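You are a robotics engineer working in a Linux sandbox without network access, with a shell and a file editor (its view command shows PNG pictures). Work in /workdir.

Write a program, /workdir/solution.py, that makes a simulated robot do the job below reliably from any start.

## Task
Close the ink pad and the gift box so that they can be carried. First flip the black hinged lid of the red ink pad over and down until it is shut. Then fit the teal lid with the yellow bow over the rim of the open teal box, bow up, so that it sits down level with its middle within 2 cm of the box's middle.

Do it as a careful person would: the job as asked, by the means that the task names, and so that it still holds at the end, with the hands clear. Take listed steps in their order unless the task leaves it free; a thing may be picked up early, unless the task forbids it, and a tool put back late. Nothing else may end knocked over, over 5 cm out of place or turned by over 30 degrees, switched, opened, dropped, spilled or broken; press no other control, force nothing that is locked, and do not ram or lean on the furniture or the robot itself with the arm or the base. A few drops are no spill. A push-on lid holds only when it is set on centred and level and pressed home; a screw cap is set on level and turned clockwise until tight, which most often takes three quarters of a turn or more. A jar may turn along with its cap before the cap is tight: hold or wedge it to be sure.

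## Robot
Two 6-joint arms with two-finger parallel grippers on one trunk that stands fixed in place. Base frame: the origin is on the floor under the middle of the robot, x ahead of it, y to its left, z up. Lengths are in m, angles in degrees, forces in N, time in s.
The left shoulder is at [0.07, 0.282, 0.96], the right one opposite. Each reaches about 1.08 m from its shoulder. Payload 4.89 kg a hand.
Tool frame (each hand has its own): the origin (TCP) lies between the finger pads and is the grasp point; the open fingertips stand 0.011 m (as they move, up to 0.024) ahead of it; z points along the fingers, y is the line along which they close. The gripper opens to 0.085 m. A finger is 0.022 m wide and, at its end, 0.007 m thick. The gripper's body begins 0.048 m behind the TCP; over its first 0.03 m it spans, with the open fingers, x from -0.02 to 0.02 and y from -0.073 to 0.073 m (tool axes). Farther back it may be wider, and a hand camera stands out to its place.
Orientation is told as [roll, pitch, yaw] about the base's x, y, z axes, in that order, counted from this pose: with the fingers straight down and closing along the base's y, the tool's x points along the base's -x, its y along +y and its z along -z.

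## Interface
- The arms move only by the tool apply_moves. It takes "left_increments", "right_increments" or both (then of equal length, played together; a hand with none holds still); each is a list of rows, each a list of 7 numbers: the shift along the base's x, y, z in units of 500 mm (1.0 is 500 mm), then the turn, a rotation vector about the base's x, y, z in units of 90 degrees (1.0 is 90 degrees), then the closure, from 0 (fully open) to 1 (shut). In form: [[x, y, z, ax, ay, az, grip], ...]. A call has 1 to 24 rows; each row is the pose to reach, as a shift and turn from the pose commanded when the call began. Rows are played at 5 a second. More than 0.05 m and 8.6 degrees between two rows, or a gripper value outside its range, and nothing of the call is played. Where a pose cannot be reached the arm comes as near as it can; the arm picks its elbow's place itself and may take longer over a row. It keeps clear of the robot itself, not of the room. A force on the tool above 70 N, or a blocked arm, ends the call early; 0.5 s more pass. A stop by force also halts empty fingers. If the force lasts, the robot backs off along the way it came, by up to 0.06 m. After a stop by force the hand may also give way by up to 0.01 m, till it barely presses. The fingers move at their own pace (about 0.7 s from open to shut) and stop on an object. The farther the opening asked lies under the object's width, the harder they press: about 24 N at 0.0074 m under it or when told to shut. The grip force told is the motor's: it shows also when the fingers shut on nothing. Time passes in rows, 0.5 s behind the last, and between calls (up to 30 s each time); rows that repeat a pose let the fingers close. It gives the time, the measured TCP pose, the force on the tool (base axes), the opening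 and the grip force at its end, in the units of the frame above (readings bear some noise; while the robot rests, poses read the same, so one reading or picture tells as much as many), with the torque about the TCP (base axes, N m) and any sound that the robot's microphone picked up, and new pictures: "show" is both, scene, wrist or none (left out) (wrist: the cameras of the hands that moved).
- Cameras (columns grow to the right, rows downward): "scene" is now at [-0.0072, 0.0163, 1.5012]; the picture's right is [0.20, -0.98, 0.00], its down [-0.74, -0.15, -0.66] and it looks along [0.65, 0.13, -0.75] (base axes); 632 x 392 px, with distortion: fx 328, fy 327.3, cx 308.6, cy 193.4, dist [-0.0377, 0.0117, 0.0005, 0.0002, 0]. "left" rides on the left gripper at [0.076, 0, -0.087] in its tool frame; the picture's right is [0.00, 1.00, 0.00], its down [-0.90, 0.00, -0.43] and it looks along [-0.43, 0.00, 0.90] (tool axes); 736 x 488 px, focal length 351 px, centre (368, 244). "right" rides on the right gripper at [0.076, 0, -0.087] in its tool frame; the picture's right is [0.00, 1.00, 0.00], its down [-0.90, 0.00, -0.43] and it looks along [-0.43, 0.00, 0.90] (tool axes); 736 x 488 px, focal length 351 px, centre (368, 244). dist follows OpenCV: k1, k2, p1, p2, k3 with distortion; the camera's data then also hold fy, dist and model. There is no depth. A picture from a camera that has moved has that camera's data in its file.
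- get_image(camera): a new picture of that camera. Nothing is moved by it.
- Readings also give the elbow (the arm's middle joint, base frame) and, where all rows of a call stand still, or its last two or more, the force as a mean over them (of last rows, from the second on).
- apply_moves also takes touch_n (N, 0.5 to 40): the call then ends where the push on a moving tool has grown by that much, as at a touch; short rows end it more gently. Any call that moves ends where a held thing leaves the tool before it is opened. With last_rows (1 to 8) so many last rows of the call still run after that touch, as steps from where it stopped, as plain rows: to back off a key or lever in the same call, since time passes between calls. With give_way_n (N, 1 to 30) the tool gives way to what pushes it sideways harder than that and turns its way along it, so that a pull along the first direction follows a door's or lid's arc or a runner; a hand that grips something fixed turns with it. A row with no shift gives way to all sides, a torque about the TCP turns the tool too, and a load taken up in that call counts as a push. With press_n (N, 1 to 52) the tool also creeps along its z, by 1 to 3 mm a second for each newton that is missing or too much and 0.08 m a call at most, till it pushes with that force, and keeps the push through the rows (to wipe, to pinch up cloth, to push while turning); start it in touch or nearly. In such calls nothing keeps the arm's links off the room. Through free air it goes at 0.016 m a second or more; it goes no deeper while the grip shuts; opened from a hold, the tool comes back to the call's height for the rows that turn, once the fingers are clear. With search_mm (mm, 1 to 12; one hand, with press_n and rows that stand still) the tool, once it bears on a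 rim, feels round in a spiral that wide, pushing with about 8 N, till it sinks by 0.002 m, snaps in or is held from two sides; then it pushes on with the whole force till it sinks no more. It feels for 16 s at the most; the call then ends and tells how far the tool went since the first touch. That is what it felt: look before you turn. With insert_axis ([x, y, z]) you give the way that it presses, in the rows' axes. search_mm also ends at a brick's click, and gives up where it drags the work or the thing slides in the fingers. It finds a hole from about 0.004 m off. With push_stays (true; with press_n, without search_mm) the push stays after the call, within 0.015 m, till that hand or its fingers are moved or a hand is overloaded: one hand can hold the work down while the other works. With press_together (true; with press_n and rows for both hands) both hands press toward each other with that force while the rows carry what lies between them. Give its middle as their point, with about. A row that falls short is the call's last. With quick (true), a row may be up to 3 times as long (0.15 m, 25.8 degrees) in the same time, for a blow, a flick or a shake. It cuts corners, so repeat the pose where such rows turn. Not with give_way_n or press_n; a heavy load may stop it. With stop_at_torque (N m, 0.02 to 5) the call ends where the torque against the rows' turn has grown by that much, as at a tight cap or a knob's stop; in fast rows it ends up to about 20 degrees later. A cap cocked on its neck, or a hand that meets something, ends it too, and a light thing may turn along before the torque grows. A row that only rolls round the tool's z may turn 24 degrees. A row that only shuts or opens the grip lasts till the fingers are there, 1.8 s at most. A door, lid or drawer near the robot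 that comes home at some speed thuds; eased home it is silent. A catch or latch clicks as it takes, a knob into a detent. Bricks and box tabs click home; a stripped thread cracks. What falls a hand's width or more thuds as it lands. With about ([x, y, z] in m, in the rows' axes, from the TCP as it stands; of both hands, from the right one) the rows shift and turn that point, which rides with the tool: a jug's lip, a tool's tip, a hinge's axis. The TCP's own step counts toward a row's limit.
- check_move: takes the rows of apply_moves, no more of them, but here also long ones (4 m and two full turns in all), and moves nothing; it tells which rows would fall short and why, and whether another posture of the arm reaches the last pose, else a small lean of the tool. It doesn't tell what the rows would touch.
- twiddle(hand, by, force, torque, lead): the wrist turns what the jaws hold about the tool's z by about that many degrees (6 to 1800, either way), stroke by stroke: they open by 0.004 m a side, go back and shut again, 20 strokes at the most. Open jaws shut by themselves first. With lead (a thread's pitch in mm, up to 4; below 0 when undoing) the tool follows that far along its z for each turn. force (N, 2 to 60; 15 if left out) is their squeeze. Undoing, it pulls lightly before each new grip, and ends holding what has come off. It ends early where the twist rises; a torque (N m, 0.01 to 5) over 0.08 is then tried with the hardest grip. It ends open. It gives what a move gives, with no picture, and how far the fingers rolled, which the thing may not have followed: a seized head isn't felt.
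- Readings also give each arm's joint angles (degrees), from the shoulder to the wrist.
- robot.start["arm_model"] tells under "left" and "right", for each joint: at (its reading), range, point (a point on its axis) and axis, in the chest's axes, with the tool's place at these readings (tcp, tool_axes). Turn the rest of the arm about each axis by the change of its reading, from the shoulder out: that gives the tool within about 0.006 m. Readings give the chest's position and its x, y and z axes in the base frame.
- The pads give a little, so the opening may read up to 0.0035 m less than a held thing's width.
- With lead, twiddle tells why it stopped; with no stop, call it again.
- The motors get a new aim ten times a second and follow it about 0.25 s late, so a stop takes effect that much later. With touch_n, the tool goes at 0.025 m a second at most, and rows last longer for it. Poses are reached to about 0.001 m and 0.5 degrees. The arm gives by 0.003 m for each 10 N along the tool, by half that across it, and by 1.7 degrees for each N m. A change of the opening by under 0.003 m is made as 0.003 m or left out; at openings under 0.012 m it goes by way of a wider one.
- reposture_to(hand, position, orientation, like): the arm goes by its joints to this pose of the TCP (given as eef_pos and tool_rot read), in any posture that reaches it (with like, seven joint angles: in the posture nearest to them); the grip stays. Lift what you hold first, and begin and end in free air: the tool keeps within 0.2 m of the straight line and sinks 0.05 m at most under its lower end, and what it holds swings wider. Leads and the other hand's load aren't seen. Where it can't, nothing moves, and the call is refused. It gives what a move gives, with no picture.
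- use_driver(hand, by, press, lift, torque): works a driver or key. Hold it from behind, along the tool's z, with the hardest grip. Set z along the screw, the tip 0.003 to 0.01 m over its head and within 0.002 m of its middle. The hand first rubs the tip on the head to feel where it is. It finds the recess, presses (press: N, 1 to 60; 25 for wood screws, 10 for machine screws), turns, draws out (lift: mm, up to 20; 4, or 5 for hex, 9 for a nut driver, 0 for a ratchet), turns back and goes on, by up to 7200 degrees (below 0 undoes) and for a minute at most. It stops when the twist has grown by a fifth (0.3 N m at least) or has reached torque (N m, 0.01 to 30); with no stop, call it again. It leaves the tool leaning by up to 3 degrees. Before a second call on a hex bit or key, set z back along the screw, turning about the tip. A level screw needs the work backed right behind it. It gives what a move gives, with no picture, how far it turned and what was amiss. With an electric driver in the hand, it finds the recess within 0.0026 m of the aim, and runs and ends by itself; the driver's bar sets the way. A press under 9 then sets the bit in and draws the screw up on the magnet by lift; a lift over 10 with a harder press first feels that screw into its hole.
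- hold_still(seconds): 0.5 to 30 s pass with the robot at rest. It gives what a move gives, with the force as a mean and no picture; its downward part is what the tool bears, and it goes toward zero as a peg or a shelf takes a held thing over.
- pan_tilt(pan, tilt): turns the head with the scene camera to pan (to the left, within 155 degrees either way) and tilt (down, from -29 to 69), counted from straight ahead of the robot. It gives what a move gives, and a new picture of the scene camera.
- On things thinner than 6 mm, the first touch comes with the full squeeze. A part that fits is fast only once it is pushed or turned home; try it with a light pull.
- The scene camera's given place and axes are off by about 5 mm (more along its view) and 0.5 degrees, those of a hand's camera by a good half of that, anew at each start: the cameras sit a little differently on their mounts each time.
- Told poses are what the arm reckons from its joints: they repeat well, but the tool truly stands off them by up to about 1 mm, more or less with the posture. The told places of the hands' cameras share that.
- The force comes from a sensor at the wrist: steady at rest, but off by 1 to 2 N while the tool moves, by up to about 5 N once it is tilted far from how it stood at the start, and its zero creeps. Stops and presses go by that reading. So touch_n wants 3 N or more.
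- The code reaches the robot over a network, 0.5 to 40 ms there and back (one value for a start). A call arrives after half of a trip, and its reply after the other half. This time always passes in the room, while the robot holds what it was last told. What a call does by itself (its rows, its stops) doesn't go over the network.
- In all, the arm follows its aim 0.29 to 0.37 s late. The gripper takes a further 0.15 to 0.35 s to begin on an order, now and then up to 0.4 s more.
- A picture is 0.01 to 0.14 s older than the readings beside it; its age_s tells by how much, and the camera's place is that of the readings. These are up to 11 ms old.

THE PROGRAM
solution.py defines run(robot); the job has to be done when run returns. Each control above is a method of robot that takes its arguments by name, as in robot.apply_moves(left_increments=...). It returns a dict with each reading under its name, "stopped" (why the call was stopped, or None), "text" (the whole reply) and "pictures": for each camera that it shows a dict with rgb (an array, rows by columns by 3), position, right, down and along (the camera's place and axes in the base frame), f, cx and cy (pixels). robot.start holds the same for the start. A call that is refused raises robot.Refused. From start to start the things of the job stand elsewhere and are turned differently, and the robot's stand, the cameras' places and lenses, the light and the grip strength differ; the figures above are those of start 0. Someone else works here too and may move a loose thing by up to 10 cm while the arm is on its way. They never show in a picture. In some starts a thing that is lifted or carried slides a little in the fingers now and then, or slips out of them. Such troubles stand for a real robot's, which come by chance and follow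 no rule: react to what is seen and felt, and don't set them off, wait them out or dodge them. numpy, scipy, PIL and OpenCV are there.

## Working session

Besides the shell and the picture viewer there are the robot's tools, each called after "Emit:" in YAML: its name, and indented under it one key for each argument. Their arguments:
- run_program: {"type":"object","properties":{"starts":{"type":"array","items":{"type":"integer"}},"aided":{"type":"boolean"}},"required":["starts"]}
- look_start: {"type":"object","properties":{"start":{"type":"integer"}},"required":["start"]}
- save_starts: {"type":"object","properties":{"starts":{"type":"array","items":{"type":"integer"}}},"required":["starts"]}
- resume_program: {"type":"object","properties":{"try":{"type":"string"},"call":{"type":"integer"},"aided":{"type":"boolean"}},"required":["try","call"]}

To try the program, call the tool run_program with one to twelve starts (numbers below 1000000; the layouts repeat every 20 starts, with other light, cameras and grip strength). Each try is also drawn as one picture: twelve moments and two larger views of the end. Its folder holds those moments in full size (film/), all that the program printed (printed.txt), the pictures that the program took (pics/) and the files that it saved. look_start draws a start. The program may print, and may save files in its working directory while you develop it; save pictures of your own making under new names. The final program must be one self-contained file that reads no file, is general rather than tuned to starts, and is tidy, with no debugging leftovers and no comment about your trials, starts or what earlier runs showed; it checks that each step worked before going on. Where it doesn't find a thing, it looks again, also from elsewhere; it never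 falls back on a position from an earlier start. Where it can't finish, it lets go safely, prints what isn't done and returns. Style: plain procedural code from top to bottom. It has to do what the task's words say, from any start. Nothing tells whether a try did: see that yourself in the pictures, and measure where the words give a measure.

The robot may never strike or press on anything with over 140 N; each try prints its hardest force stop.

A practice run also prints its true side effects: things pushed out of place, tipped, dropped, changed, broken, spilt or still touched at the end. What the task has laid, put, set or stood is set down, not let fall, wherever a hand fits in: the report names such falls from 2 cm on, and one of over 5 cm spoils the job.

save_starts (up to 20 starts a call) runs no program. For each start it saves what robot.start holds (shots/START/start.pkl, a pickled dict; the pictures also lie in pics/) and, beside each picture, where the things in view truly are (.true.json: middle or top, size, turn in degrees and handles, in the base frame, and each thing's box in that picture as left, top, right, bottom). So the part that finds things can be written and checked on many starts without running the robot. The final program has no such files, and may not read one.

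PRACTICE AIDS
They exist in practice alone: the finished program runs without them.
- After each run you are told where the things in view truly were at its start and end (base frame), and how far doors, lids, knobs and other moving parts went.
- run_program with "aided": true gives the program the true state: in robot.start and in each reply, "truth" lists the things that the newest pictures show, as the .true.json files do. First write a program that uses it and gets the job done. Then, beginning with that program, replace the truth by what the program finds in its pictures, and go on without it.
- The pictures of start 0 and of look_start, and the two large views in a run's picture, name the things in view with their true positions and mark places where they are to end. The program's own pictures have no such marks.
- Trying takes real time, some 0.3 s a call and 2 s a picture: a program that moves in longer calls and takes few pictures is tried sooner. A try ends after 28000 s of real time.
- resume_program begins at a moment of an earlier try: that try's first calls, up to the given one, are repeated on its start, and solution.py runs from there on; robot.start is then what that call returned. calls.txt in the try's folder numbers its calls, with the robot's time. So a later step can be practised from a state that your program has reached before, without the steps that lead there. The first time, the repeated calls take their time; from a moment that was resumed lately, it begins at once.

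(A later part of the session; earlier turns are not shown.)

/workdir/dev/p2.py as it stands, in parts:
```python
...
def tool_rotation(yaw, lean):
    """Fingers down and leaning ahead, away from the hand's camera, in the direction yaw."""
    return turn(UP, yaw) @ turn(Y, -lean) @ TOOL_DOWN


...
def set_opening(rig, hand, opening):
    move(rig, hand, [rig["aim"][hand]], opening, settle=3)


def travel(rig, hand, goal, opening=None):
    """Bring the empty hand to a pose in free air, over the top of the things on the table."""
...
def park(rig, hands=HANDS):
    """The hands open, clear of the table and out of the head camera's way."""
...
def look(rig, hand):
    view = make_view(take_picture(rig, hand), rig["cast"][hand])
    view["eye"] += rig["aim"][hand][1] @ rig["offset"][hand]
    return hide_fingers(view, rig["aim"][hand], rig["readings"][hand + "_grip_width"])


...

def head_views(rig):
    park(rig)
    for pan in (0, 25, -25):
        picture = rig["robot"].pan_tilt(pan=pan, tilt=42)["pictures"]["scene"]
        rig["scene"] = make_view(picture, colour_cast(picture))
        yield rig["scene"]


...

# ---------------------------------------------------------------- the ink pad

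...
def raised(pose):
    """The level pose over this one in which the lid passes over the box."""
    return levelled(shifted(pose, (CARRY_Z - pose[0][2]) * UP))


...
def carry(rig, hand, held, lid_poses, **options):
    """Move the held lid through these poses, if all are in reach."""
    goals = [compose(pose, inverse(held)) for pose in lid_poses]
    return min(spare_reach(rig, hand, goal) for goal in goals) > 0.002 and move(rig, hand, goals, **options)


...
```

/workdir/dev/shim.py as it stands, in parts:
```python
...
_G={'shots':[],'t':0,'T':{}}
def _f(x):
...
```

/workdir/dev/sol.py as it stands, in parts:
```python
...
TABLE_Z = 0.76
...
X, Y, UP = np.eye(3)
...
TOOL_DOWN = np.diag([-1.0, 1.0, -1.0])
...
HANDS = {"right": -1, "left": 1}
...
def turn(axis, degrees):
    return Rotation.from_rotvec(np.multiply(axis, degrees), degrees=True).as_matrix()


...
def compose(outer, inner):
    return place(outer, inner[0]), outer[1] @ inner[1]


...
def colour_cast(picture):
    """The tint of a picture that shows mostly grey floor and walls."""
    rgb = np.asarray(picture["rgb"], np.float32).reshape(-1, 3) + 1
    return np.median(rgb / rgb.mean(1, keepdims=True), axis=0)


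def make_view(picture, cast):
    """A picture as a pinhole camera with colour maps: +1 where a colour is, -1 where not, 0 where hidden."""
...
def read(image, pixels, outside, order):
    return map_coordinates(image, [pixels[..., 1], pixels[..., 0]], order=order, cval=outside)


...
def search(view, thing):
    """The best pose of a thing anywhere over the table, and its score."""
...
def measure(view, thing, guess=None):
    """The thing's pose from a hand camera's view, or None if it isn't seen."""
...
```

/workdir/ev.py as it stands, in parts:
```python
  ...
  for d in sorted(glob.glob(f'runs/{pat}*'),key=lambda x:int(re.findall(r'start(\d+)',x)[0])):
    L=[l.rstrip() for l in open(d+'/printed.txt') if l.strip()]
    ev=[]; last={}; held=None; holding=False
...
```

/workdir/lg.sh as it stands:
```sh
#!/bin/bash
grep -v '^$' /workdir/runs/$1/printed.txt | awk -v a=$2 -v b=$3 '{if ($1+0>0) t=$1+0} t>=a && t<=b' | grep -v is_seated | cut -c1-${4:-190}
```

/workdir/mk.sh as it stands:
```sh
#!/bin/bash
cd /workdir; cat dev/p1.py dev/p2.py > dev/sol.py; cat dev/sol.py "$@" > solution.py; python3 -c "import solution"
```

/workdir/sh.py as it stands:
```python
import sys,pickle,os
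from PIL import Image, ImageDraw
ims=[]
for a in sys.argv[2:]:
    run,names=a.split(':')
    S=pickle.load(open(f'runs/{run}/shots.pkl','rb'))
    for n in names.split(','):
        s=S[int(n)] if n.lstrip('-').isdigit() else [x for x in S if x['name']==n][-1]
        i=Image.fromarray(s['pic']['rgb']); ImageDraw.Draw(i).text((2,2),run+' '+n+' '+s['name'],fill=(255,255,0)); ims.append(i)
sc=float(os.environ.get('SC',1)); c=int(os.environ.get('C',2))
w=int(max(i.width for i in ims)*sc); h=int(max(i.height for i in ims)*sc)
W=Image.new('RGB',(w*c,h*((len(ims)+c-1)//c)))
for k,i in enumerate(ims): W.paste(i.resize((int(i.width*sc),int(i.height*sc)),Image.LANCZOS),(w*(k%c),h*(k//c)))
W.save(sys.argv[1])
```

```bash
cd /workdir && python3 - <<'E'
s=open('dev/p2.py').read()
a=s.index("def head_views(rig):"); b=s.index("# ---------------------------------------------------------------- the ink pad")
s=s[:a]+'''def locate_by_head(rig, thing):
    """The rough pose of a thing that stands on the table, or None."""
    for pan in (0, 25, -25):
        picture = rig["robot"].pan_tilt(pan=pan, tilt=42)["pictures"]["scene"]
        rig["scene"] = make_view(picture, colour_cast(picture))
        pose, score = search(rig["scene"], thing)
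        if score > thing["score"]:
            return pose
    return None


def locate_by_hand(rig, hand, thing, guess):
    """The pose of a thing that may also lean or lie on the box, or None. What is sighted is measured from closer by."""
    for x, y in ((0.85, 0.25), (0.7, 0.25), (0.7, 0.0), (0.85, 0.0)):
        travel(rig, hand, (np.array([x, y * HANDS[hand], TABLE_Z + 0.3]), TOOL_DOWN))
        sighted = measure(look(rig, hand), thing, guess)
        if sighted is not None:
            travel(rig, hand, (sighted[0] + [-0.05, 0, 0.22], tool_rotation(0, 5)))
            return measure(look(rig, hand), thing, sighted) or sighted
    return None


def locate(rig, thing, by_head, guess=None):
    """The thing's pose, or None if no view shows it. Both hands are parked afterwards."""
    park(rig)
    found = locate_by_head(rig, thing) if by_head else None
    for hand in HANDS:
        found = found or locate_by_hand(rig, hand, thing, guess)
        park(rig)
    return found


'''+s[b:]
open('dev/p2.py','w').write(s)
E
cat > dev/force5.py <<'E'

# ---- development: first let go on the way to the rim, then left seated, then a failed last look
_seat=seat_lid; _nd=[0]; _rs=np.random.default_rng()
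def seat_lid(rig,hand,held,box):
    _nd[0]+=1
    if _nd[0]==1:
        d=compose(rig['aim'][hand],held)[0][:2]-box[0][:2]; r=_rs.choice([0.008,0.02,0.05,0.1]); d=d/np.linalg.norm(d)*r
        pose=(raised(box)[0]+np.r_[d,0], turn(UP,_rs.uniform(-1,1)*r*250)@raised(box)[1])
        carry(rig,hand,held,[pose],step=0.025)
        print('%5.1f'%_G['t'],'DROPTEST r=%.3f'%r,_f(pose)); set_opening(rig,hand,0.04); return False,held
    r=_seat(rig,hand,held,box)
    if _nd[0]>2: return r
    set_opening(rig,hand,0.04); return False,r[1]
_fit=fit_lid; _nf=[0]
def fit_lid(*a,**k):
    r=_fit(*a,**k); _nf[0]+=bool(r); return r and _nf[0]>1
E
./mk.sh dev/shim.py dev/force5.py; grep -n "head_views\|hand_views" dev/sol.py
```

```text
(no output)
```

Emit:
run_program:
  starts: [385,251,252,253,256,257]
  aided: true

```text
start 385: the program ran to its end; ended at 122 s after 64 calls; force stops 0; side effects: none; picture: runs/026_start385/film.png
truly, at the start (base frame, m): ink pad lid middle [0.848, 0.19, 0.803], turned to 100.3 degrees (shut 0.0, open 180.0); box lid middle [0.769, -0.242, 0.786], turned -23.0 degrees; gift box middle [0.987, 0.15, 0.808], turned 82.0 degrees; ink pad middle [0.802, 0.19, 0.766], turned -90.0 degrees
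truly, at the end (base frame, m): ink pad lid middle [0.8, 0.19, 0.773], turned to -0.0 degrees (shut 0.0, open 180.0); box lid middle [0.969, 0.123, 0.877], turned -13.0 degrees; gift box middle [0.987, 0.15, 0.808], turned 82.0 degrees
truly, parts that move: ink pad lid turns from 0 (shut) to 180 (open) degrees: 100.3 at the start, -0 to 100.3 on the way, -0 at the end; orange envelope end turns from 0 (shut) to 70 (open) degrees: -0.6 at the start, -0.6 to -0.6 on the way, -0.6 at the end; orange envelope end turns from 0 (shut) to 70 (open) degrees: 0.1 at the start, 0.1 to 0.1 on the way, 0.1 at the end; green envelope end turns from 0 (shut) to 70 (open) degrees: 0.1 at the start, 0.1 to 0.1 on the way, 0.1 at the end; orange envelope flap turns from 0 (shut) to 178 (open) degrees: -0 at the start, -0 to -0 on the way, -0 at the end; orange envelope end turns from 0 (shut) to 70 (open) degrees: -0.6 at the start, -0.6 to -0.6 on the way, -0.6 at the end; green envelope end turns from 0 (shut) to 70 (open) degrees: 0.1 at the start, 0.1 to 0.1 on the way, 0.1 at the end; green envelope end turns from 0 (shut) to 70 (open) degrees: -0.6 at the start, -0.6 to -0.6 on the way, -0.6 at the end

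start 251: the program ran to its end; ended at 214 s after 115 calls; force stops 0; side effects: none; picture: runs/026_start251/film.png
truly, at the start (base frame, m): ink pad lid middle [0.898, 0.19, 0.803], turned to 100.3 degrees (shut 0.0, open 180.0); box lid middle [0.84, -0.253, 0.786], turned -136.0 degrees; gift box middle [0.838, 0.015, 0.808], turned 50.0 degrees
truly, at the end (base frame, m): ink pad lid middle [0.85, 0.19, 0.773], turned to -0.0 degrees (shut 0.0, open 180.0); box lid middle [0.837, 0.015, 0.857], turned 50.0 degrees; gift box middle [0.838, 0.015, 0.808], turned 50.0 degrees
truly, parts that move: ink pad lid turns from 0 (shut) to 180 (open) degrees: 100.3 at the start, -0 to 100.3 on the way, -0 at the end; orange envelope end turns from 0 (shut) to 70 (open) degrees: -0.6 at the start, -0.6 to -0.6 on the way, -0.6 at the end; orange envelope end turns from 0 (shut) to 70 (open) degrees: 0.1 at the start, 0.1 to 0.1 on the way, 0.1 at the end; orange envelope flap turns from 0 (shut) to 178 (open) degrees: -0 at the start, -0 to -0 on the way, -0 at the end; green envelope end turns from 0 (shut) to 70 (open) degrees: 0.1 at the start, 0.1 to 0.1 on the way, 0.1 at the end; green envelope end turns from 0 (shut) to 70 (open) degrees: 0.1 at the start, 0.1 to 0.1 on the way, 0.1 at the end; orange envelope end turns from 0 (shut) to 70 (open) degrees: -0.6 at the start, -0.6 to -0.6 on the way, -0.6 at the end; green envelope end turns from 0 (shut) to 70 (open) degrees: -0.6 at the start, -0.6 to -0.6 on the way, -0.6 at the end

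start 252: the program ran to its end; ended at 214 s after 114 calls; force stops 0; side effects: none; picture: runs/026_start252/film.png
truly, at the start (base frame, m): ink pad lid middle [0.848, 0.19, 0.803], turned to 100.3 degrees (shut 0.0, open 180.0); box lid middle [0.729, -0.211, 0.786], turned -168.0 degrees; gift box middle [0.908, -0.058, 0.808], turned 179.0 degrees; ink pad middle [0.802, 0.19, 0.766], turned -90.0 degrees; craft glue bottle middle [0.928, 0.285, 0.772], turned -20.0 degrees; craft glue nozzle middle [0.943, 0.328, 0.772], turned -20.0 degrees; orange envelope end middle [0.999, 0.276, 0.761], turned to -0.6 degrees (shut 0.0, open 70.0); gift envelope middle [1.0, 0.35, 0.76], turned -91.0 degrees; orange envelope end middle [1.001, 0.424, 0.76], turned to 0.1 degrees (shut 0.0, open 70.0); quilled coil middle [1.048, 0.374, 0.762], turned -90.0 degrees; quilled triangle middle [1.054, 0.366, 0.762], turned -90.0 degrees; quilled triangle middle [1.056, 0.348, 0.763], turned -90.0 degrees
truly, at the end (base frame, m): ink pad lid middle [0.8, 0.19, 0.773], turned to -0.0 degrees (shut 0.0, open 180.0); box lid middle [0.908, -0.058, 0.857], turned 179.0 degrees; gift box middle [0.908, -0.057, 0.808], turned 179.0 degrees
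truly, parts that move: ink pad lid turns from 0 (shut) to 180 (open) degrees: 100.3 at the start, -0 to 100.3 on the way, -0 at the end; orange envelope end turns from 0 (shut) to 70 (open) degrees: -0.6 at the start, -0.6 to -0.6 on the way, -0.6 at the end; orange envelope end turns from 0 (shut) to 70 (open) degrees: 0.1 at the start, 0.1 to 0.1 on the way, 0.1 at the end; orange envelope end turns from 0 (shut) to 70 (open) degrees: -0.6 at the start, -0.6 to -0.6 on the way, -0.6 at the end; orange envelope flap turns from 0 (shut) to 178 (open) degrees: -0 at the start, -0 to -0 on the way, -0 at the end; green envelope end turns from 0 (shut) to 70 (open) degrees: 0.1 at the start, 0.1 to 0.1 on the way, 0.1 at the end; green envelope end turns from 0 (shut) to 70 (open) degrees: -0.6 at the start, -0.6 to -0.6 on the way, -0.6 at the end

start 253: the program ran to its end; ended at 218 s after 115 calls; force stops 0; side effects: none; picture: runs/026_start253/film.png
truly, at the start (base frame, m): ink pad lid middle [0.898, 0.19, 0.803], turned to 100.3 degrees (shut 0.0, open 180.0); box lid middle [0.799, -0.225, 0.786], turned -60.0 degrees; gift box middle [0.84, -0.022, 0.808], turned 138.0 degrees; ink pad middle [0.852, 0.19, 0.766], turned -90.0 degrees
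truly, at the end (base frame, m): ink pad lid middle [0.85, 0.19, 0.773], turned to -0.0 degrees (shut 0.0, open 180.0); box lid middle [0.839, -0.023, 0.857], turned -131.0 degrees; gift box middle [0.84, -0.022, 0.808], turned 139.0 degrees
truly, parts that move: ink pad lid turns from 0 (shut) to 180 (open) degrees: 100.3 at the start, -0 to 100.3 on the way, -0 at the end; orange envelope end turns from 0 (shut) to 70 (open) degrees: -0.6 at the start, -0.6 to -0.6 on the way, -0.6 at the end; orange envelope end turns from 0 (shut) to 70 (open) degrees: 0.1 at the start, 0.1 to 0.1 on the way, 0.1 at the end; orange envelope end turns from 0 (shut) to 70 (open) degrees: -0.6 at the start, -0.6 to -0.6 on the way, -0.6 at the end; orange envelope flap turns from 0 (shut) to 178 (open) degrees: -0 at the start, -0 to -0 on the way, -0 at the end; green envelope end turns from 0 (shut) to 70 (open) degrees: 0.1 at the start, 0.1 to 0.1 on the way, 0.1 at the end; green envelope end turns from 0 (shut) to 70 (open) degrees: -0.6 at the start, -0.6 to -0.6 on the way, -0.6 at the end; green envelope end turns from 0 (shut) to 70 (open) degrees: 0.1 at the start, 0.1 to 0.1 on the way, 0.1 at the end

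start 256: the program ran to its end; ended at 217 s after 118 calls; force stops 0; side effects: none; picture: runs/026_start256/film.png
truly, at the start (base frame, m): ink pad lid middle [0.898, 0.19, 0.803], turned to 100.3 degrees (shut 0.0, open 180.0); box lid middle [0.875, -0.27, 0.786], turned 2.0 degrees; gift box middle [0.833, 0.011, 0.808], turned -113.0 degrees
truly, at the end (base frame, m): ink pad lid middle [0.85, 0.19, 0.773], turned to -0.0 degrees (shut 0.0, open 180.0); box lid middle [0.832, 0.01, 0.857], turned -23.0 degrees; gift box middle [0.833, 0.011, 0.808], turned -113.0 degrees
truly, parts that move: ink pad lid turns from 0 (shut) to 180 (open) degrees: 100.3 at the start, -0 to 100.3 on the way, -0 at the end; orange envelope end turns from 0 (shut) to 70 (open) degrees: -0.6 at the start, -0.6 to -0.6 on the way, -0.6 at the end; orange envelope end turns from 0 (shut) to 70 (open) degrees: 0.1 at the start, 0.1 to 0.1 on the way, 0.1 at the end; orange envelope end turns from 0 (shut) to 70 (open) degrees: -0.6 at the start, -0.6 to -0.6 on the way, -0.6 at the end; orange envelope flap turns from 0 (shut) to 178 (open) degrees: -0 at the start, -0 to -0 on the way, -0 at the end; green envelope end turns from 0 (shut) to 70 (open) degrees: 0.1 at the start, 0.1 to 0.1 on the way, 0.1 at the end; green envelope end turns from 0 (shut) to 70 (open) degrees: 0.1 at the start, 0.1 to 0.1 on the way, 0.1 at the end; green envelope end turns from 0 (shut) to 70 (open) degrees: -0.6 at the start, -0.6 to -0.6 on the way, -0.6 at the end

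start 257: the program ran to its end; ended at 210 s after 114 calls; force stops 0; side effects: none; picture: runs/026_start257/film.png
truly, at the start (base frame, m): ink pad lid middle [0.848, 0.24, 0.803], turned to 100.3 degrees (shut 0.0, open 180.0); box lid middle [0.778, -0.21, 0.786], turned -163.0 degrees; gift box middle [0.76, -0.015, 0.808], turned 3.0 degrees; ink pad middle [0.802, 0.24, 0.766], turned -90.0 degrees; green envelope end middle [0.946, -0.179, 0.76], turned to 0.1 degrees (shut 0.0, open 70.0); craft glue bottle middle [0.928, 0.335, 0.772], turned -20.0 degrees
truly, at the end (base frame, m): ink pad lid middle [0.8, 0.24, 0.773], turned to -0.0 degrees (shut 0.0, open 180.0); box lid middle [0.76, -0.014, 0.857], turned -176.0 degrees; gift box middle [0.76, -0.013, 0.808], turned 4.0 degrees
truly, parts that move: ink pad lid turns from 0 (shut) to 180 (open) degrees: 100.3 at the start, -0 to 100.3 on the way, -0 at the end; green envelope end turns from 0 (shut) to 70 (open) degrees: 0.1 at the start, 0.1 to 0.1 on the way, 0.1 at the end; orange envelope end turns from 0 (shut) to 70 (open) degrees: -0.6 at the start, -0.6 to -0.6 on the way, -0.6 at the end; orange envelope end turns from 0 (shut) to 70 (open) degrees: 0.1 at the start, 0.1 to 0.1 on the way, 0.1 at the end; orange envelope flap turns from 0 (shut) to 178 (open) degrees: -0 at the start, -0 to -0 on the way, -0 at the end; orange envelope end turns from 0 (shut) to 70 (open) degrees: -0.6 at the start, -0.6 to -0.6 on the way, -0.6 at the end; green envelope end turns from 0 (shut) to 70 (open) degrees: 0.1 at the start, 0.1 to 0.1 on the way, 0.1 at the end; green envelope end turns from 0 (shut) to 70 (open) degrees: -0.6 at the start, -0.6 to -0.6 on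 the way, -0.6 at the end
```

```bash
cd /workdir; N=900 python3 ev.py 026; grep -H "^The [^l]\|^No " runs/026*/printed.txt | sed 's/printed.txt//' | cut -c6-80
```

```text
026_start251 Done: th 
   65.7:DROPr=0.050 82.0:box lid->([0.815, -0.109, 0.828], -112.0, 45) 161.3:slide[ 5.  0. -0.  0.  5.  1.] 174.2:touch
026_start252 Done: th 
   69.4:DROPr=0.020 86.7:box lid->([0.881, -0.082, 0.876], -178.0, 20) 122.1:touch 174.2:touch
026_start253 Done: th 
   69.6:DROPr=0.050 86.2:box lid->([0.807, -0.142, 0.828], 64.0, 45)
026_start256 Done: th 
   68.3:DROPr=0.008 84.7:box lid->([0.843, -0.004, 0.88], -20.0, 18) 177.0:touch
026_start257 Done: th 
   67.0:DROPr=0.050 83.5:box lid->([0.778, -0.113, 0.831], -163.0, 53) 171.5:touch
026_start385 Not done 
   70.6:DROPr=0.020 87.5:box lid->([0.969, 0.123, 0.877], -13.0, 19)
026_start385/:No hand can get at the lid's bow.
```

```bash
cd /workdir && ./lg.sh 026_start385 80 200 130 | grep -v "search"; SC=0.6 C=3 python3 sh.py /tmp/a.png "026_start385:-2,-1"
```

```text
 87.5 pic 17 right  TRUE box lid ([0.969, 0.123, 0.877], -13.0, 19)
 87.5 measure LID -> None ((0.283,46),(0,33))
 90.7 pic 18 right 
 90.7 measure LID -> None 
 94.6 pic 19 right 
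 94.6 measure LID -> <1001.0 132.8 832.2|14.6 -15.1 -14.5> ((0.841,44),(0.279,43))
 96.8 pic 20 right 
 96.8 measure LID -> <997.0 129.3 831.2|15.9 -17.1 -14.3> ((0.65,60),(0.667,60))
102.2 plan_grip -> None 
102.2 plan_grip -> None 
106.3 pic 21 right 
106.3 measure LID -> None ((0.233,43),(0,33))
110.3 pic 22 right 
110.3 measure LID -> None 
114.8 pic 23 right 
114.8 measure LID -> <1004.8 133.5 829.6|11.4 -15.7 -17.0> ((0.791,43),(0.244,41))
117.0 pic 24 right 
117.0 measure LID -> <1000.8 129.4 828.2|12.3 -17.5 -16.6> ((0.55,60),(0.596,57))
122.3 plan_grip -> None 
122.3 plan_grip -> None 
No hand can get at the lid's bow.
Not done: the ink pad is shut, but the lid is not on the gift box.
```

View /tmp/a.png

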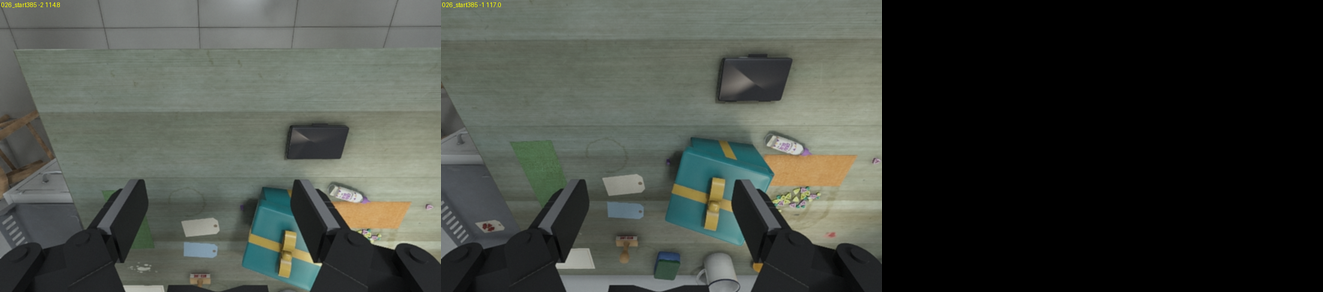

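```bash
cd /workdir && python3 - <<'E'
s=open('dev/p2.py').read()
a=s.index("def locate_by_hand("); b=s.index("# ---------------------------------------------------------------- the ink pad")
s=s[:a]+'''def locate_by_hands(rig, thing, guess):
    """The pose of a thing that may also lean or lie on the box, or None. The nearer hand measures what is sighted."""
    for hand, side in HANDS.items():
        for x, y in ((0.85, 0.25), (0.7, 0.25), (0.7, 0.0), (0.85, 0.0)):
            travel(rig, hand, (np.array([x, y * side, TABLE_Z + 0.3]), TOOL_DOWN))
            sighted = measure(look(rig, hand), thing, guess)
            if sighted is not None:
                nearer = "left" if sighted[0][1] > 0 else "right"
                park(rig, set(HANDS) - {nearer})
                travel(rig, nearer, (sighted[0] + [-0.08, 0, 0.2], tool_rotation(0, 15)))
                return measure(look(rig, nearer), thing, sighted) or sighted
        park(rig)
    return None


def locate(rig, thing, by_head, guess=None):
    """The thing's pose, or None if no view shows it. Both hands are parked afterwards."""
    park(rig)
    found = (locate_by_head(rig, thing) if by_head else None) or locate_by_hands(rig, thing, guess)
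    park(rig)
    return found


'''+s[b:]
open('dev/p2.py','w').write(s)
E
sed -i 's/\[0.008,0.02,0.05,0.1\]/[0.008,0.02,0.02,0.08]/' dev/force5.py; ./mk.sh dev/shim.py dev/force5.py
```

```text
(no output)
```

Emit:
run_program:
  starts: [385,405,260,262]
  aided: true

```text
start 385: the program ran to its end; ended at 248 s after 130 calls; force stops 0; side effects: none; picture: runs/027_start385/film.png
truly, at the start (base frame, m): ink pad lid middle [0.848, 0.19, 0.803], turned to 100.3 degrees (shut 0.0, open 180.0); box lid middle [0.769, -0.242, 0.786], turned -23.0 degrees; gift box middle [0.987, 0.15, 0.808], turned 82.0 degrees; ink pad middle [0.802, 0.19, 0.766], turned -90.0 degrees
truly, at the end (base frame, m): ink pad lid middle [0.8, 0.19, 0.773], turned to -0.0 degrees (shut 0.0, open 180.0); box lid middle [0.988, 0.148, 0.857], turned -8.0 degrees; gift box middle [0.988, 0.148, 0.808], turned 82.0 degrees
truly, parts that move: ink pad lid turns from 0 (shut) to 180 (open) degrees: 100.3 at the start, -0 to 100.3 on the way, -0 at the end; orange envelope end turns from 0 (shut) to 70 (open) degrees: -0.6 at the start, -0.6 to -0.6 on the way, -0.6 at the end; orange envelope end turns from 0 (shut) to 70 (open) degrees: 0.1 at the start, 0.1 to 0.1 on the way, 0.1 at the end; orange envelope flap turns from 0 (shut) to 178 (open) degrees: -0 at the start, -0 to -0 on the way, -0 at the end; green envelope end turns from 0 (shut) to 70 (open) degrees: 0.1 at the start, 0.1 to 0.1 on the way, 0.1 at the end; orange envelope end turns from 0 (shut) to 70 (open) degrees: -0.6 at the start, -0.6 to -0.6 on the way, -0.6 at the end; green envelope end turns from 0 (shut) to 70 (open) degrees: 0.1 at the start, 0.1 to 0.1 on the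 way, 0.1 at the end; green envelope end turns from 0 (shut) to 70 (open) degrees: -0.6 at the start, -0.6 to -0.6 on the way, -0.6 at the end

start 405: the program ran to its end; ended at 247 s after 125 calls; force stops 0; side effects: none; picture: runs/027_start405/film.png
truly, at the start (base frame, m): ink pad lid middle [0.848, 0.19, 0.803], turned to 100.3 degrees (shut 0.0, open 180.0); box lid middle [0.769, -0.242, 0.786], turned -23.0 degrees; gift box middle [0.987, 0.15, 0.808], turned 82.0 degrees
truly, at the end (base frame, m): ink pad lid middle [0.8, 0.19, 0.773], turned to -0.0 degrees (shut 0.0, open 180.0); box lid middle [0.985, 0.149, 0.857], turned -8.0 degrees; gift box middle [0.985, 0.149, 0.808], turned 82.0 degrees
truly, parts that move: ink pad lid turns from 0 (shut) to 180 (open) degrees: 100.3 at the start, -0 to 100.3 on the way, -0 at the end; orange envelope end turns from 0 (shut) to 70 (open) degrees: -0.6 at the start, -0.6 to -0.6 on the way, -0.6 at the end; orange envelope end turns from 0 (shut) to 70 (open) degrees: 0.1 at the start, 0.1 to 0.1 on the way, 0.1 at the end; orange envelope flap turns from 0 (shut) to 178 (open) degrees: -0 at the start, -0 to -0 on the way, -0 at the end; green envelope end turns from 0 (shut) to 70 (open) degrees: 0.1 at the start, 0.1 to 0.1 on the way, 0.1 at the end; orange envelope end turns from 0 (shut) to 70 (open) degrees: -0.6 at the start, -0.6 to -0.6 on the way, -0.6 at the end; green envelope end turns from 0 (shut) to 70 (open) degrees: 0.1 at the start, 0.1 to 0.1 on the way, 0.1 at the end; green envelope end turns from 0 (shut) to 70 (open) degrees: -0.6 at the start, -0.6 to -0.6 on the way, -0.6 at the end

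start 260: the program ran to its end; ended at 231 s after 123 calls; force stops 0; side effects: none; picture: runs/027_start260/film.png
truly, at the start (base frame, m): ink pad lid middle [0.848, 0.19, 0.803], turned to 100.3 degrees (shut 0.0, open 180.0); box lid middle [0.746, -0.231, 0.786], turned 16.0 degrees; gift box middle [0.714, 0.018, 0.808], turned -162.0 degrees; ink pad middle [0.802, 0.19, 0.766], turned -90.0 degrees
truly, at the end (base frame, m): ink pad lid middle [0.8, 0.19, 0.773], turned to -0.0 degrees (shut 0.0, open 180.0); box lid middle [0.714, 0.016, 0.857], turned 19.0 degrees; gift box middle [0.714, 0.017, 0.808], turned -161.0 degrees
truly, parts that move: ink pad lid turns from 0 (shut) to 180 (open) degrees: 100.3 at the start, -0 to 100.3 on the way, -0 at the end; orange envelope end turns from 0 (shut) to 70 (open) degrees: -0.6 at the start, -0.6 to -0.6 on the way, -0.6 at the end; orange envelope end turns from 0 (shut) to 70 (open) degrees: 0.1 at the start, 0.1 to 0.1 on the way, 0.1 at the end; orange envelope flap turns from 0 (shut) to 178 (open) degrees: -0 at the start, -0 to -0 on the way, -0 at the end; orange envelope end turns from 0 (shut) to 70 (open) degrees: -0.6 at the start, -0.6 to -0.6 on the way, -0.6 at the end; green envelope end turns from 0 (shut) to 70 (open) degrees: 0.1 at the start, 0.1 to 0.1 on the way, 0.1 at the end; green envelope end turns from 0 (shut) to 70 (open) degrees: 0.1 at the start, 0.1 to 0.1 on the way, 0.1 at the end; green envelope end turns from 0 (shut) to 70 (open) degrees: -0.6 at the start, -0.6 to -0.6 on the way, -0.6 at the end

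start 262: the program ran to its end; ended at 231 s after 119 calls; force stops 0; side effects: none; picture: runs/027_start262/film.png
truly, at the start (base frame, m): ink pad lid middle [0.898, 0.19, 0.803], turned to 100.3 degrees (shut 0.0, open 180.0); box lid middle [0.807, -0.192, 0.786], turned 56.0 degrees; gift box middle [0.797, 0.038, 0.808], turned -92.0 degrees; ink pad middle [0.852, 0.19, 0.766], turned -90.0 degrees
truly, at the end (base frame, m): ink pad lid middle [0.85, 0.19, 0.773], turned to -0.0 degrees (shut 0.0, open 180.0); box lid middle [0.796, 0.039, 0.857], turned -2.0 degrees; gift box middle [0.797, 0.039, 0.808], turned -92.0 degrees
truly, parts that move: ink pad lid turns from 0 (shut) to 180 (open) degrees: 100.3 at the start, -0 to 100.3 on the way, -0 at the end; orange envelope end turns from 0 (shut) to 70 (open) degrees: -0.6 at the start, -0.6 to -0.6 on the way, -0.6 at the end; orange envelope end turns from 0 (shut) to 70 (open) degrees: 0.1 at the start, 0.1 to 0.1 on the way, 0.1 at the end; orange envelope end turns from 0 (shut) to 70 (open) degrees: -0.6 at the start, -0.6 to -0.6 on the way, -0.6 at the end; orange envelope flap turns from 0 (shut) to 178 (open) degrees: -0 at the start, -0 to -0 on the way, -0 at the end; green envelope end turns from 0 (shut) to 70 (open) degrees: 0.1 at the start, 0.1 to 0.1 on the way, 0.1 at the end; green envelope end turns from 0 (shut) to 70 (open) degrees: 0.1 at the start, 0.1 to 0.1 on the way, 0.1 at the end; green envelope end turns from 0 (shut) to 70 (open) degrees: -0.6 at the start, -0.6 to -0.6 on the way, -0.6 at the end
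```

```bash
cd /workdir; N=900 python3 ev.py 027; grep -H "^The [^l]\|^No " runs/027*/printed.txt | sed 's/printed.txt//' | cut -c6-80; ./mk.sh; tail -5 solution.py
```

```text
027_start260 Done: th 
   67.6:DROPr=0.020 83.9:box lid->([0.715, -0.009, 0.879], 16.0, 18) 126.4:touch 185.1:touch
027_start262 Done: th 
   69.1:DROPr=0.020 86.0:box lid->([0.81, 0.002, 0.876], 4.0, 19) 126.5:touch 185.9:touch
027_start385 Done: th 67.5:SLIPOUT[0.8064, -0.162, 0.9445] 
   67.5:DROPr=0.020 85.9:box lid->([0.787, -0.207, 0.786], -27.0, 0) 194.4:touch
027_start405 Done: th 
   71.8:DROPr=0.020 88.6:box lid->([0.968, 0.125, 0.878], -12.0, 19) 194.5:touch
    elif not close_box(rig):
        print("Not done: the ink pad is shut, but the lid is not on the gift box.")
    else:
        print("Done: the ink pad is shut and the lid sits level on the gift box.")
    park(rig)
```

```bash
cd /workdir && python3 - <<'E'
import ast,collections
src=open('solution.py').read(); t=ast.parse(src)
loads=collections.Counter(n.id for n in ast.walk(t) if isinstance(n,ast.Name) and isinstance(n.ctx,ast.Load))
for n in t.body:
    if isinstance(n,ast.FunctionDef):
        if not loads[n.name]: print('unused fn',n.name)
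        L={m.id for m in ast.walk(n) if isinstance(m,ast.Name) and isinstance(m.ctx,ast.Load)}
        for x in {m.id for m in ast.walk(n) if isinstance(m,ast.Name) and isinstance(m.ctx,ast.Store)}|{a.arg for a in n.args.args}:
            if x not in L and x!='_': print('unused local',n.name,x)
    elif isinstance(n,ast.Assign):
        for m in ast.walk(n):
            if isinstance(m,ast.Name) and isinstance(m.ctx,ast.Store) and not loads[m.id]: print('unused',m.id)
print(len(src.splitlines()),max(map(len,src.splitlines())))
E
grep -n -i "truth\|open(\|pickle\|debug\|sleep\|trial\|\bstart [0-9]" solution.py; cp solution.py dev/final_v4.py
```

```text
unused local pad_edges pose
unused local pad_edges view
unused fn run
1046 127
273:        trials = offset + grid(*[np.linspace(-span, span, 21)] * 3)
274:        pixels = project(view, place(tool, points - trials[:, None, None]))
276:        offset = trials[np.tanh(2 * contrast).mean((1, 2)).argmax()]
```

Emit:
run_program:
  starts: [70000,70001,70002,70003,70004,70005,70006,70007,70008,70009]

```text
start 70000: the program ran to its end; ended at 91 s after 52 calls; force stops 0; side effects: none; picture: runs/028_start70000/film.png
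truly, at the start (base frame, m): ink pad lid middle [0.848, 0.19, 0.803], turned to 100.3 degrees (shut 0.0, open 180.0); box lid middle [0.746, -0.231, 0.786], turned 16.0 degrees; gift box middle [0.714, 0.018, 0.808], turned -162.0 degrees; ink pad middle [0.802, 0.19, 0.766], turned -90.0 degrees; craft glue bottle middle [0.928, 0.285, 0.772], turned -20.0 degrees; craft glue nozzle middle [0.943, 0.328, 0.772], turned -20.0 degrees
truly, at the end (base frame, m): ink pad lid middle [0.8, 0.19, 0.773], turned to -0.0 degrees (shut 0.0, open 180.0); box lid middle [0.713, 0.018, 0.857], turned 19.0 degrees; gift box middle [0.714, 0.018, 0.808], turned -162.0 degrees
truly, parts that move: ink pad lid turns from 0 (shut) to 180 (open) degrees: 100.3 at the start, -0 to 100.3 on the way, -0 at the end; orange envelope end turns from 0 (shut) to 70 (open) degrees: -0.6 at the start, -0.6 to -0.6 on the way, -0.6 at the end; orange envelope end turns from 0 (shut) to 70 (open) degrees: 0.1 at the start, 0.1 to 0.1 on the way, 0.1 at the end; orange envelope flap turns from 0 (shut) to 178 (open) degrees: -0 at the start, -0 to -0 on the way, -0 at the end; orange envelope end turns from 0 (shut) to 70 (open) degrees: -0.6 at the start, -0.6 to -0.6 on the way, -0.6 at the end; green envelope end turns from 0 (shut) to 70 (open) degrees: 0.1 at the start, 0.1 to 0.1 on the way, 0.1 at the end; green envelope end turns from 0 (shut) to 70 (open) degrees: 0.1 at the start, 0.1 to 0.1 on the way, 0.1 at the end; green envelope end turns from 0 (shut) to 70 (open) degrees: -0.6 at the start, -0.6 to -0.6 on the way, -0.6 at the end
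Done: the ink pad is shut and the lid sits level on the gift box.

start 70001: the program ran to its end; ended at 89 s after 52 calls; force stops 0; side effects: none; picture: runs/028_start70001/film.png
truly, at the start (base frame, m): ink pad lid middle [0.848, 0.14, 0.803], turned to 100.3 degrees (shut 0.0, open 180.0); box lid middle [0.731, -0.306, 0.786], turned -79.0 degrees; gift box middle [0.736, -0.099, 0.808], turned -10.0 degrees; ink pad middle [0.802, 0.14, 0.766], turned -90.0 degrees; green envelope end middle [0.946, -0.279, 0.76], turned to 0.1 degrees (shut 0.0, open 70.0)
truly, at the end (base frame, m): ink pad lid middle [0.8, 0.14, 0.773], turned to -0.0 degrees (shut 0.0, open 180.0); box lid middle [0.735, -0.098, 0.857], turned -10.0 degrees; gift box middle [0.736, -0.099, 0.808], turned -10.0 degrees
truly, parts that move: ink pad lid turns from 0 (shut) to 180 (open) degrees: 100.3 at the start, -0 to 100.3 on the way, -0 at the end; green envelope end turns from 0 (shut) to 70 (open) degrees: 0.1 at the start, 0.1 to 0.1 on the way, 0.1 at the end; orange envelope end turns from 0 (shut) to 70 (open) degrees: -0.6 at the start, -0.6 to -0.6 on the way, -0.6 at the end; orange envelope end turns from 0 (shut) to 70 (open) degrees: 0.1 at the start, 0.1 to 0.1 on the way, 0.1 at the end; orange envelope end turns from 0 (shut) to 70 (open) degrees: -0.6 at the start, -0.6 to -0.6 on the way, -0.6 at the end; orange envelope flap turns from 0 (shut) to 178 (open) degrees: -0 at the start, -0 to -0 on the way, -0 at the end; green envelope end turns from 0 (shut) to 70 (open) degrees: 0.1 at the start, 0.1 to 0.1 on the way, 0.1 at the end; green envelope end turns from 0 (shut) to 70 (open) degrees: -0.6 at the start, -0.6 to -0.6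 on the way, -0.6 at the end
Done: the ink pad is shut and the lid sits level on the gift box.

start 70002: the program ran to its end; ended at 98 s after 57 calls; force stops 0; side effects: none; picture: runs/028_start70002/film.png
truly, at the start (base frame, m): ink pad lid middle [0.898, 0.19, 0.803], turned to 100.3 degrees (shut 0.0, open 180.0); box lid middle [0.807, -0.192, 0.786], turned 56.0 degrees; gift box middle [0.797, 0.038, 0.808], turned -92.0 degrees; ink pad middle [0.852, 0.19, 0.766], turned -90.0 degrees
truly, at the end (base frame, m): ink pad lid middle [0.85, 0.19, 0.773], turned to -0.0 degrees (shut 0.0, open 180.0); box lid middle [0.797, 0.037, 0.857], turned -2.0 degrees; gift box middle [0.797, 0.038, 0.808], turned -92.0 degrees
truly, parts that move: ink pad lid turns from 0 (shut) to 180 (open) degrees: 100.3 at the start, -0 to 100.3 on the way, -0 at the end; orange envelope end turns from 0 (shut) to 70 (open) degrees: -0.6 at the start, -0.6 to -0.6 on the way, -0.6 at the end; orange envelope end turns from 0 (shut) to 70 (open) degrees: 0.1 at the start, 0.1 to 0.1 on the way, 0.1 at the end; orange envelope end turns from 0 (shut) to 70 (open) degrees: -0.6 at the start, -0.6 to -0.6 on the way, -0.6 at the end; orange envelope flap turns from 0 (shut) to 178 (open) degrees: -0 at the start, -0 to -0 on the way, -0 at the end; green envelope end turns from 0 (shut) to 70 (open) degrees: 0.1 at the start, 0.1 to 0.1 on the way, 0.1 at the end; green envelope end turns from 0 (shut) to 70 (open) degrees: 0.1 at the start, 0.1 to 0.1 on the way, 0.1 at the end; green envelope end turns from 0 (shut) to 70 (open) degrees: -0.6 at the start, -0.6 to -0.6 on the way, -0.6 at the end
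Done: the ink pad is shut and the lid sits level on the gift box.

start 70003: the program ran to its end; ended at 93 s after 52 calls; force stops 0; side effects: none; picture: runs/028_start70003/film.png
truly, at the start (base frame, m): ink pad lid middle [0.898, 0.19, 0.803], turned to 100.3 degrees (shut 0.0, open 180.0); box lid middle [0.758, -0.232, 0.786], turned 99.0 degrees; gift box middle [0.861, -0.029, 0.808], turned 93.0 degrees; ink pad middle [0.852, 0.19, 0.766], turned -90.0 degrees
truly, at the end (base frame, m): ink pad lid middle [0.85, 0.19, 0.773], turned to -0.0 degrees (shut 0.0, open 180.0); box lid middle [0.86, -0.029, 0.857], turned -178.0 degrees; gift box middle [0.861, -0.029, 0.808], turned 92.0 degrees
truly, parts that move: ink pad lid turns from 0 (shut) to 180 (open) degrees: 100.3 at the start, -0 to 100.3 on the way, -0 at the end; orange envelope end turns from 0 (shut) to 70 (open) degrees: -0.6 at the start, -0.6 to -0.6 on the way, -0.6 at the end; orange envelope end turns from 0 (shut) to 70 (open) degrees: 0.1 at the start, 0.1 to 0.1 on the way, 0.1 at the end; orange envelope end turns from 0 (shut) to 70 (open) degrees: -0.6 at the start, -0.6 to -0.6 on the way, -0.6 at the end; orange envelope flap turns from 0 (shut) to 178 (open) degrees: -0 at the start, -0 to -0 on the way, -0 at the end; green envelope end turns from 0 (shut) to 70 (open) degrees: 0.1 at the start, 0.1 to 0.1 on the way, 0.1 at the end; green envelope end turns from 0 (shut) to 70 (open) degrees: -0.6 at the start, -0.6 to -0.6 on the way, -0.6 at the end
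Done: the ink pad is shut and the lid sits level on the gift box.

start 70004: the program ran to its end; ended at 93 s after 52 calls; force stops 0; side effects: none; picture: runs/028_start70004/film.png
truly, at the start (base frame, m): ink pad lid middle [0.848, 0.14, 0.803], turned to 100.3 degrees (shut 0.0, open 180.0); box lid middle [0.765, -0.283, 0.786], turned -26.0 degrees; gift box middle [0.821, -0.047, 0.808], turned 168.0 degrees; ink pad middle [0.802, 0.14, 0.766], turned -90.0 degrees; craft glue bottle middle [0.928, 0.235, 0.772], turned -20.0 degrees; craft glue nozzle middle [0.943, 0.278, 0.772], turned -20.0 degrees; gift envelope middle [1.0, 0.3, 0.76], turned -91.0 degrees; quilled triangle middle [0.971, 0.443, 0.762], turned -90.0 degrees; orange envelope end middle [0.999, 0.226, 0.761], turned to -0.6 degrees (shut 0.0, open 70.0); orange envelope end middle [1.001, 0.374, 0.76], turned to 0.1 degrees (shut 0.0, open 70.0)
truly, at the end (base frame, m): ink pad lid middle [0.8, 0.14, 0.773], turned to -0.0 degrees (shut 0.0, open 180.0); box lid middle [0.821, -0.047, 0.857], turned -12.0 degrees; gift box middle [0.821, -0.047, 0.808], turned 168.0 degrees
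truly, parts that move: ink pad lid turns from 0 (shut) to 180 (open) degrees: 100.3 at the start, -0 to 100.3 on the way, -0 at the end; orange envelope end turns from 0 (shut) to 70 (open) degrees: -0.6 at the start, -0.6 to -0.6 on the way, -0.6 at the end; orange envelope end turns from 0 (shut) to 70 (open) degrees: 0.1 at the start, 0.1 to 0.1 on the way, 0.1 at the end; orange envelope end turns from 0 (shut) to 70 (open) degrees: -0.6 at the start, -0.6 to -0.6 on the way, -0.6 at the end; orange envelope flap turns from 0 (shut) to 178 (open) degrees: -0 at the start, -0 to -0 on the way, -0 at the end; green envelope end turns from 0 (shut) to 70 (open) degrees: 0.1 at the start, 0.1 to 0.1 on the way, 0.1 at the end; green envelope end turns from 0 (shut) to 70 (open) degrees: 0.1 at the start, 0.1 to 0.1 on the way, 0.1 at the end; green envelope end turns from 0 (shut) to 70 (open) degrees: -0.6 at the start, -0.6 to -0.6 on the way, -0.6 at the end
Done: the ink pad is shut and the lid sits level on the gift box.

start 70005: the program ran to its end; ended at 97 s after 57 calls; force stops 0; side effects: none; picture: runs/028_start70005/film.png
truly, at the start (base frame, m): ink pad lid middle [0.848, 0.19, 0.803], turned to 100.3 degrees (shut 0.0, open 180.0); box lid middle [0.769, -0.242, 0.786], turned -23.0 degrees; gift box middle [0.987, 0.15, 0.808], turned 82.0 degrees; ink pad middle [0.802, 0.19, 0.766], turned -90.0 degrees; craft glue nozzle middle [0.943, 0.328, 0.772], turned -20.0 degrees; craft glue bottle middle [0.928, 0.285, 0.772], turned -20.0 degrees
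truly, at the end (base frame, m): ink pad lid middle [0.8, 0.19, 0.773], turned to -0.0 degrees (shut 0.0, open 180.0); box lid middle [0.986, 0.148, 0.857], turned -8.0 degrees; gift box middle [0.987, 0.148, 0.808], turned 82.0 degrees
truly, parts that move: ink pad lid turns from 0 (shut) to 180 (open) degrees: 100.3 at the start, -0 to 100.3 on the way, -0 at the end; orange envelope end turns from 0 (shut) to 70 (open) degrees: -0.6 at the start, -0.6 to -0.6 on the way, -0.6 at the end; orange envelope end turns from 0 (shut) to 70 (open) degrees: 0.1 at the start, 0.1 to 0.1 on the way, 0.1 at the end; orange envelope flap turns from 0 (shut) to 178 (open) degrees: -0 at the start, -0 to -0 on the way, -0 at the end; orange envelope end turns from 0 (shut) to 70 (open) degrees: -0.6 at the start, -0.6 to -0.6 on the way, -0.6 at the end; green envelope end turns from 0 (shut) to 70 (open) degrees: 0.1 at the start, 0.1 to 0.1 on the way, 0.1 at the end; green envelope end turns from 0 (shut) to 70 (open) degrees: -0.6 at the start, -0.6 to -0.6 on the way, -0.6 at the end; green envelope end turns from 0 (shut) to 70 (open) degrees: 0.1 at the start, 0.1 to 0.1 on the way, 0.1 at the end
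Done: the ink pad is shut and the lid sits level on the gift box.

start 70006: the program ran to its end; ended at 88 s after 52 calls; force stops 0; side effects: none; picture: runs/028_start70006/film.png
truly, at the start (base frame, m): ink pad lid middle [0.898, 0.19, 0.803], turned to 100.3 degrees (shut 0.0, open 180.0); box lid middle [0.756, -0.281, 0.786], turned -23.0 degrees; gift box middle [0.858, -0.05, 0.808], turned -9.0 degrees; ink pad middle [0.852, 0.19, 0.766], turned -90.0 degrees
truly, at the end (base frame, m): ink pad lid middle [0.85, 0.19, 0.773], turned to -0.0 degrees (shut 0.0, open 180.0); box lid middle [0.857, -0.05, 0.857], turned -9.0 degrees; gift box middle [0.858, -0.05, 0.808], turned -9.0 degrees
truly, parts that move: ink pad lid turns from 0 (shut) to 180 (open) degrees: 100.3 at the start, -0 to 100.3 on the way, -0 at the end; orange envelope end turns from 0 (shut) to 70 (open) degrees: -0.6 at the start, -0.6 to -0.6 on the way, -0.6 at the end; orange envelope end turns from 0 (shut) to 70 (open) degrees: 0.1 at the start, 0.1 to 0.1 on the way, 0.1 at the end; orange envelope flap turns from 0 (shut) to 178 (open) degrees: -0 at the start, -0 to -0 on the way, -0 at the end; green envelope end turns from 0 (shut) to 70 (open) degrees: 0.1 at the start, 0.1 to 0.1 on the way, 0.1 at the end; green envelope end turns from 0 (shut) to 70 (open) degrees: 0.1 at the start, 0.1 to 0.1 on the way, 0.1 at the end; green envelope end turns from 0 (shut) to 70 (open) degrees: -0.6 at the start, -0.6 to -0.6 on the way, -0.6 at the end; orange envelope end turns from 0 (shut) to 70 (open) degrees: -0.6 at the start, -0.6 to -0.6 on the way, -0.6 at the end
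Done: the ink pad is shut and the lid sits level on the gift box.

start 70007: the program ran to its end; ended at 92 s after 52 calls; force stops 0; side effects: none; picture: runs/028_start70007/film.png
truly, at the start (base frame, m): ink pad lid middle [0.898, 0.24, 0.803], turned to 100.3 degrees (shut 0.0, open 180.0); box lid middle [0.789, -0.217, 0.786], turned 158.0 degrees; gift box middle [0.847, 0.009, 0.808], turned 140.0 degrees; ink pad middle [0.852, 0.24, 0.766], turned -90.0 degrees; craft glue bottle middle [0.978, 0.335, 0.772], turned -20.0 degrees; craft glue nozzle middle [0.994, 0.378, 0.772], turned -20.0 degrees
truly, at the end (base frame, m): ink pad lid middle [0.85, 0.24, 0.773], turned to -0.0 degrees (shut 0.0, open 180.0); box lid middle [0.847, 0.008, 0.857], turned -130.0 degrees; gift box middle [0.847, 0.009, 0.808], turned 140.0 degrees
truly, parts that move: ink pad lid turns from 0 (shut) to 180 (open) degrees: 100.3 at the start, -0 to 100.3 on the way, -0 at the end; orange envelope end turns from 0 (shut) to 70 (open) degrees: -0.6 at the start, -0.6 to -0.6 on the way, -0.6 at the end; orange envelope end turns from 0 (shut) to 70 (open) degrees: 0.1 at the start, 0.1 to 0.1 on the way, 0.1 at the end; orange envelope flap turns from 0 (shut) to 178 (open) degrees: -0 at the start, -0 to -0 on the way, -0 at the end; orange envelope end turns from 0 (shut) to 70 (open) degrees: -0.6 at the start, -0.6 to -0.6 on the way, -0.6 at the end; green envelope end turns from 0 (shut) to 70 (open) degrees: 0.1 at the start, 0.1 to 0.1 on the way, 0.1 at the end; green envelope end turns from 0 (shut) to 70 (open) degrees: -0.6 at the start, -0.6 to -0.6 on the way, -0.6 at the end
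Done: the ink pad is shut and the lid sits level on the gift box.

start 70008: the program ran to its end; ended at 93 s after 52 calls; force stops 0; side effects: none; picture: runs/028_start70008/film.png
truly, at the start (base frame, m): ink pad lid middle [0.898, 0.19, 0.803], turned to 100.3 degrees (shut 0.0, open 180.0); box lid middle [0.755, -0.166, 0.786], turned -95.0 degrees; gift box middle [0.788, 0.03, 0.808], turned 172.0 degrees
truly, at the end (base frame, m): ink pad lid middle [0.85, 0.19, 0.773], turned to -0.0 degrees (shut 0.0, open 180.0); box lid middle [0.786, 0.03, 0.857], turned 172.0 degrees; gift box middle [0.787, 0.03, 0.808], turned 172.0 degrees
truly, parts that move: ink pad lid turns from 0 (shut) to 180 (open) degrees: 100.3 at the start, -0 to 100.3 on the way, -0 at the end; orange envelope end turns from 0 (shut) to 70 (open) degrees: -0.6 at the start, -0.6 to -0.6 on the way, -0.6 at the end; orange envelope end turns from 0 (shut) to 70 (open) degrees: 0.1 at the start, 0.1 to 0.1 on the way, 0.1 at the end; orange envelope end turns from 0 (shut) to 70 (open) degrees: -0.6 at the start, -0.6 to -0.6 on the way, -0.6 at the end; orange envelope flap turns from 0 (shut) to 178 (open) degrees: -0 at the start, -0 to -0 on the way, -0 at the end; green envelope end turns from 0 (shut) to 70 (open) degrees: 0.1 at the start, 0.1 to 0.1 on the way, 0.1 at the end; green envelope end turns from 0 (shut) to 70 (open) degrees: 0.1 at the start, 0.1 to 0.1 on the way, 0.1 at the end; green envelope end turns from 0 (shut) to 70 (open) degrees: -0.6 at the start, -0.6 to -0.6 on the way, -0.6 at the end
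Done: the ink pad is shut and the lid sits level on the gift box.

start 70009: the program ran to its end; ended at 92 s after 52 calls; force stops 0; side effects: none; picture: runs/028_start70009/film.png
truly, at the start (base frame, m): ink pad lid middle [0.848, 0.24, 0.803], turned to 100.3 degrees (shut 0.0, open 180.0); box lid middle [0.697, -0.231, 0.786], turned 97.0 degrees; gift box middle [0.792, 0.051, 0.808], turned 56.0 degrees; ink pad middle [0.802, 0.24, 0.766], turned -90.0 degrees
truly, at the end (base frame, m): ink pad lid middle [0.8, 0.24, 0.773], turned to -0.0 degrees (shut 0.0, open 180.0); box lid middle [0.792, 0.049, 0.857], turned -124.0 degrees; gift box middle [0.792, 0.05, 0.808], turned 56.0 degrees
truly, parts that move: ink pad lid turns from 0 (shut) to 180 (open) degrees: 100.3 at the start, -0 to 100.3 on the way, -0 at the end; orange envelope end turns from 0 (shut) to 70 (open) degrees: -0.6 at the start, -0.6 to -0.6 on the way, -0.6 at the end; orange envelope end turns from 0 (shut) to 70 (open) degrees: 0.1 at the start, 0.1 to 0.1 on the way, 0.1 at the end; orange envelope flap turns from 0 (shut) to 178 (open) degrees: -0 at the start, -0 to -0 on the way, -0 at the end; green envelope end turns from 0 (shut) to 70 (open) degrees: 0.1 at the start, 0.1 to 0.1 on the way, 0.1 at the end; green envelope end turns from 0 (shut) to 70 (open) degrees: -0.6 at the start, -0.6 to -0.6 on the way, -0.6 at the end; orange envelope end turns from 0 (shut) to 70 (open) degrees: -0.6 at the start, -0.6 to -0.6 on the way, -0.6 at the end
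Done: the ink pad is shut and the lid sits level on the gift box.
```

```bash
cd /workdir; for d in runs/028*; do echo "$d: $(grep -v '^$' $d/printed.txt | tr '\n' '|' | cut -c1-200)"; done
```

```text
runs/028_start70000: Done: the ink pad is shut and the lid sits level on the gift box.|
runs/028_start70001: Done: the ink pad is shut and the lid sits level on the gift box.|
runs/028_start70002: Done: the ink pad is shut and the lid sits level on the gift box.|
runs/028_start70003: Done: the ink pad is shut and the lid sits level on the gift box.|
runs/028_start70004: Done: the ink pad is shut and the lid sits level on the gift box.|
runs/028_start70005: Done: the ink pad is shut and the lid sits level on the gift box.|
runs/028_start70006: Done: the ink pad is shut and the lid sits level on the gift box.|
runs/028_start70007: Done: the ink pad is shut and the lid sits level on the gift box.|
runs/028_start70008: Done: the ink pad is shut and the lid sits level on the gift box.|
runs/028_start70009: Done: the ink pad is shut and the lid sits level on the gift box.|
```

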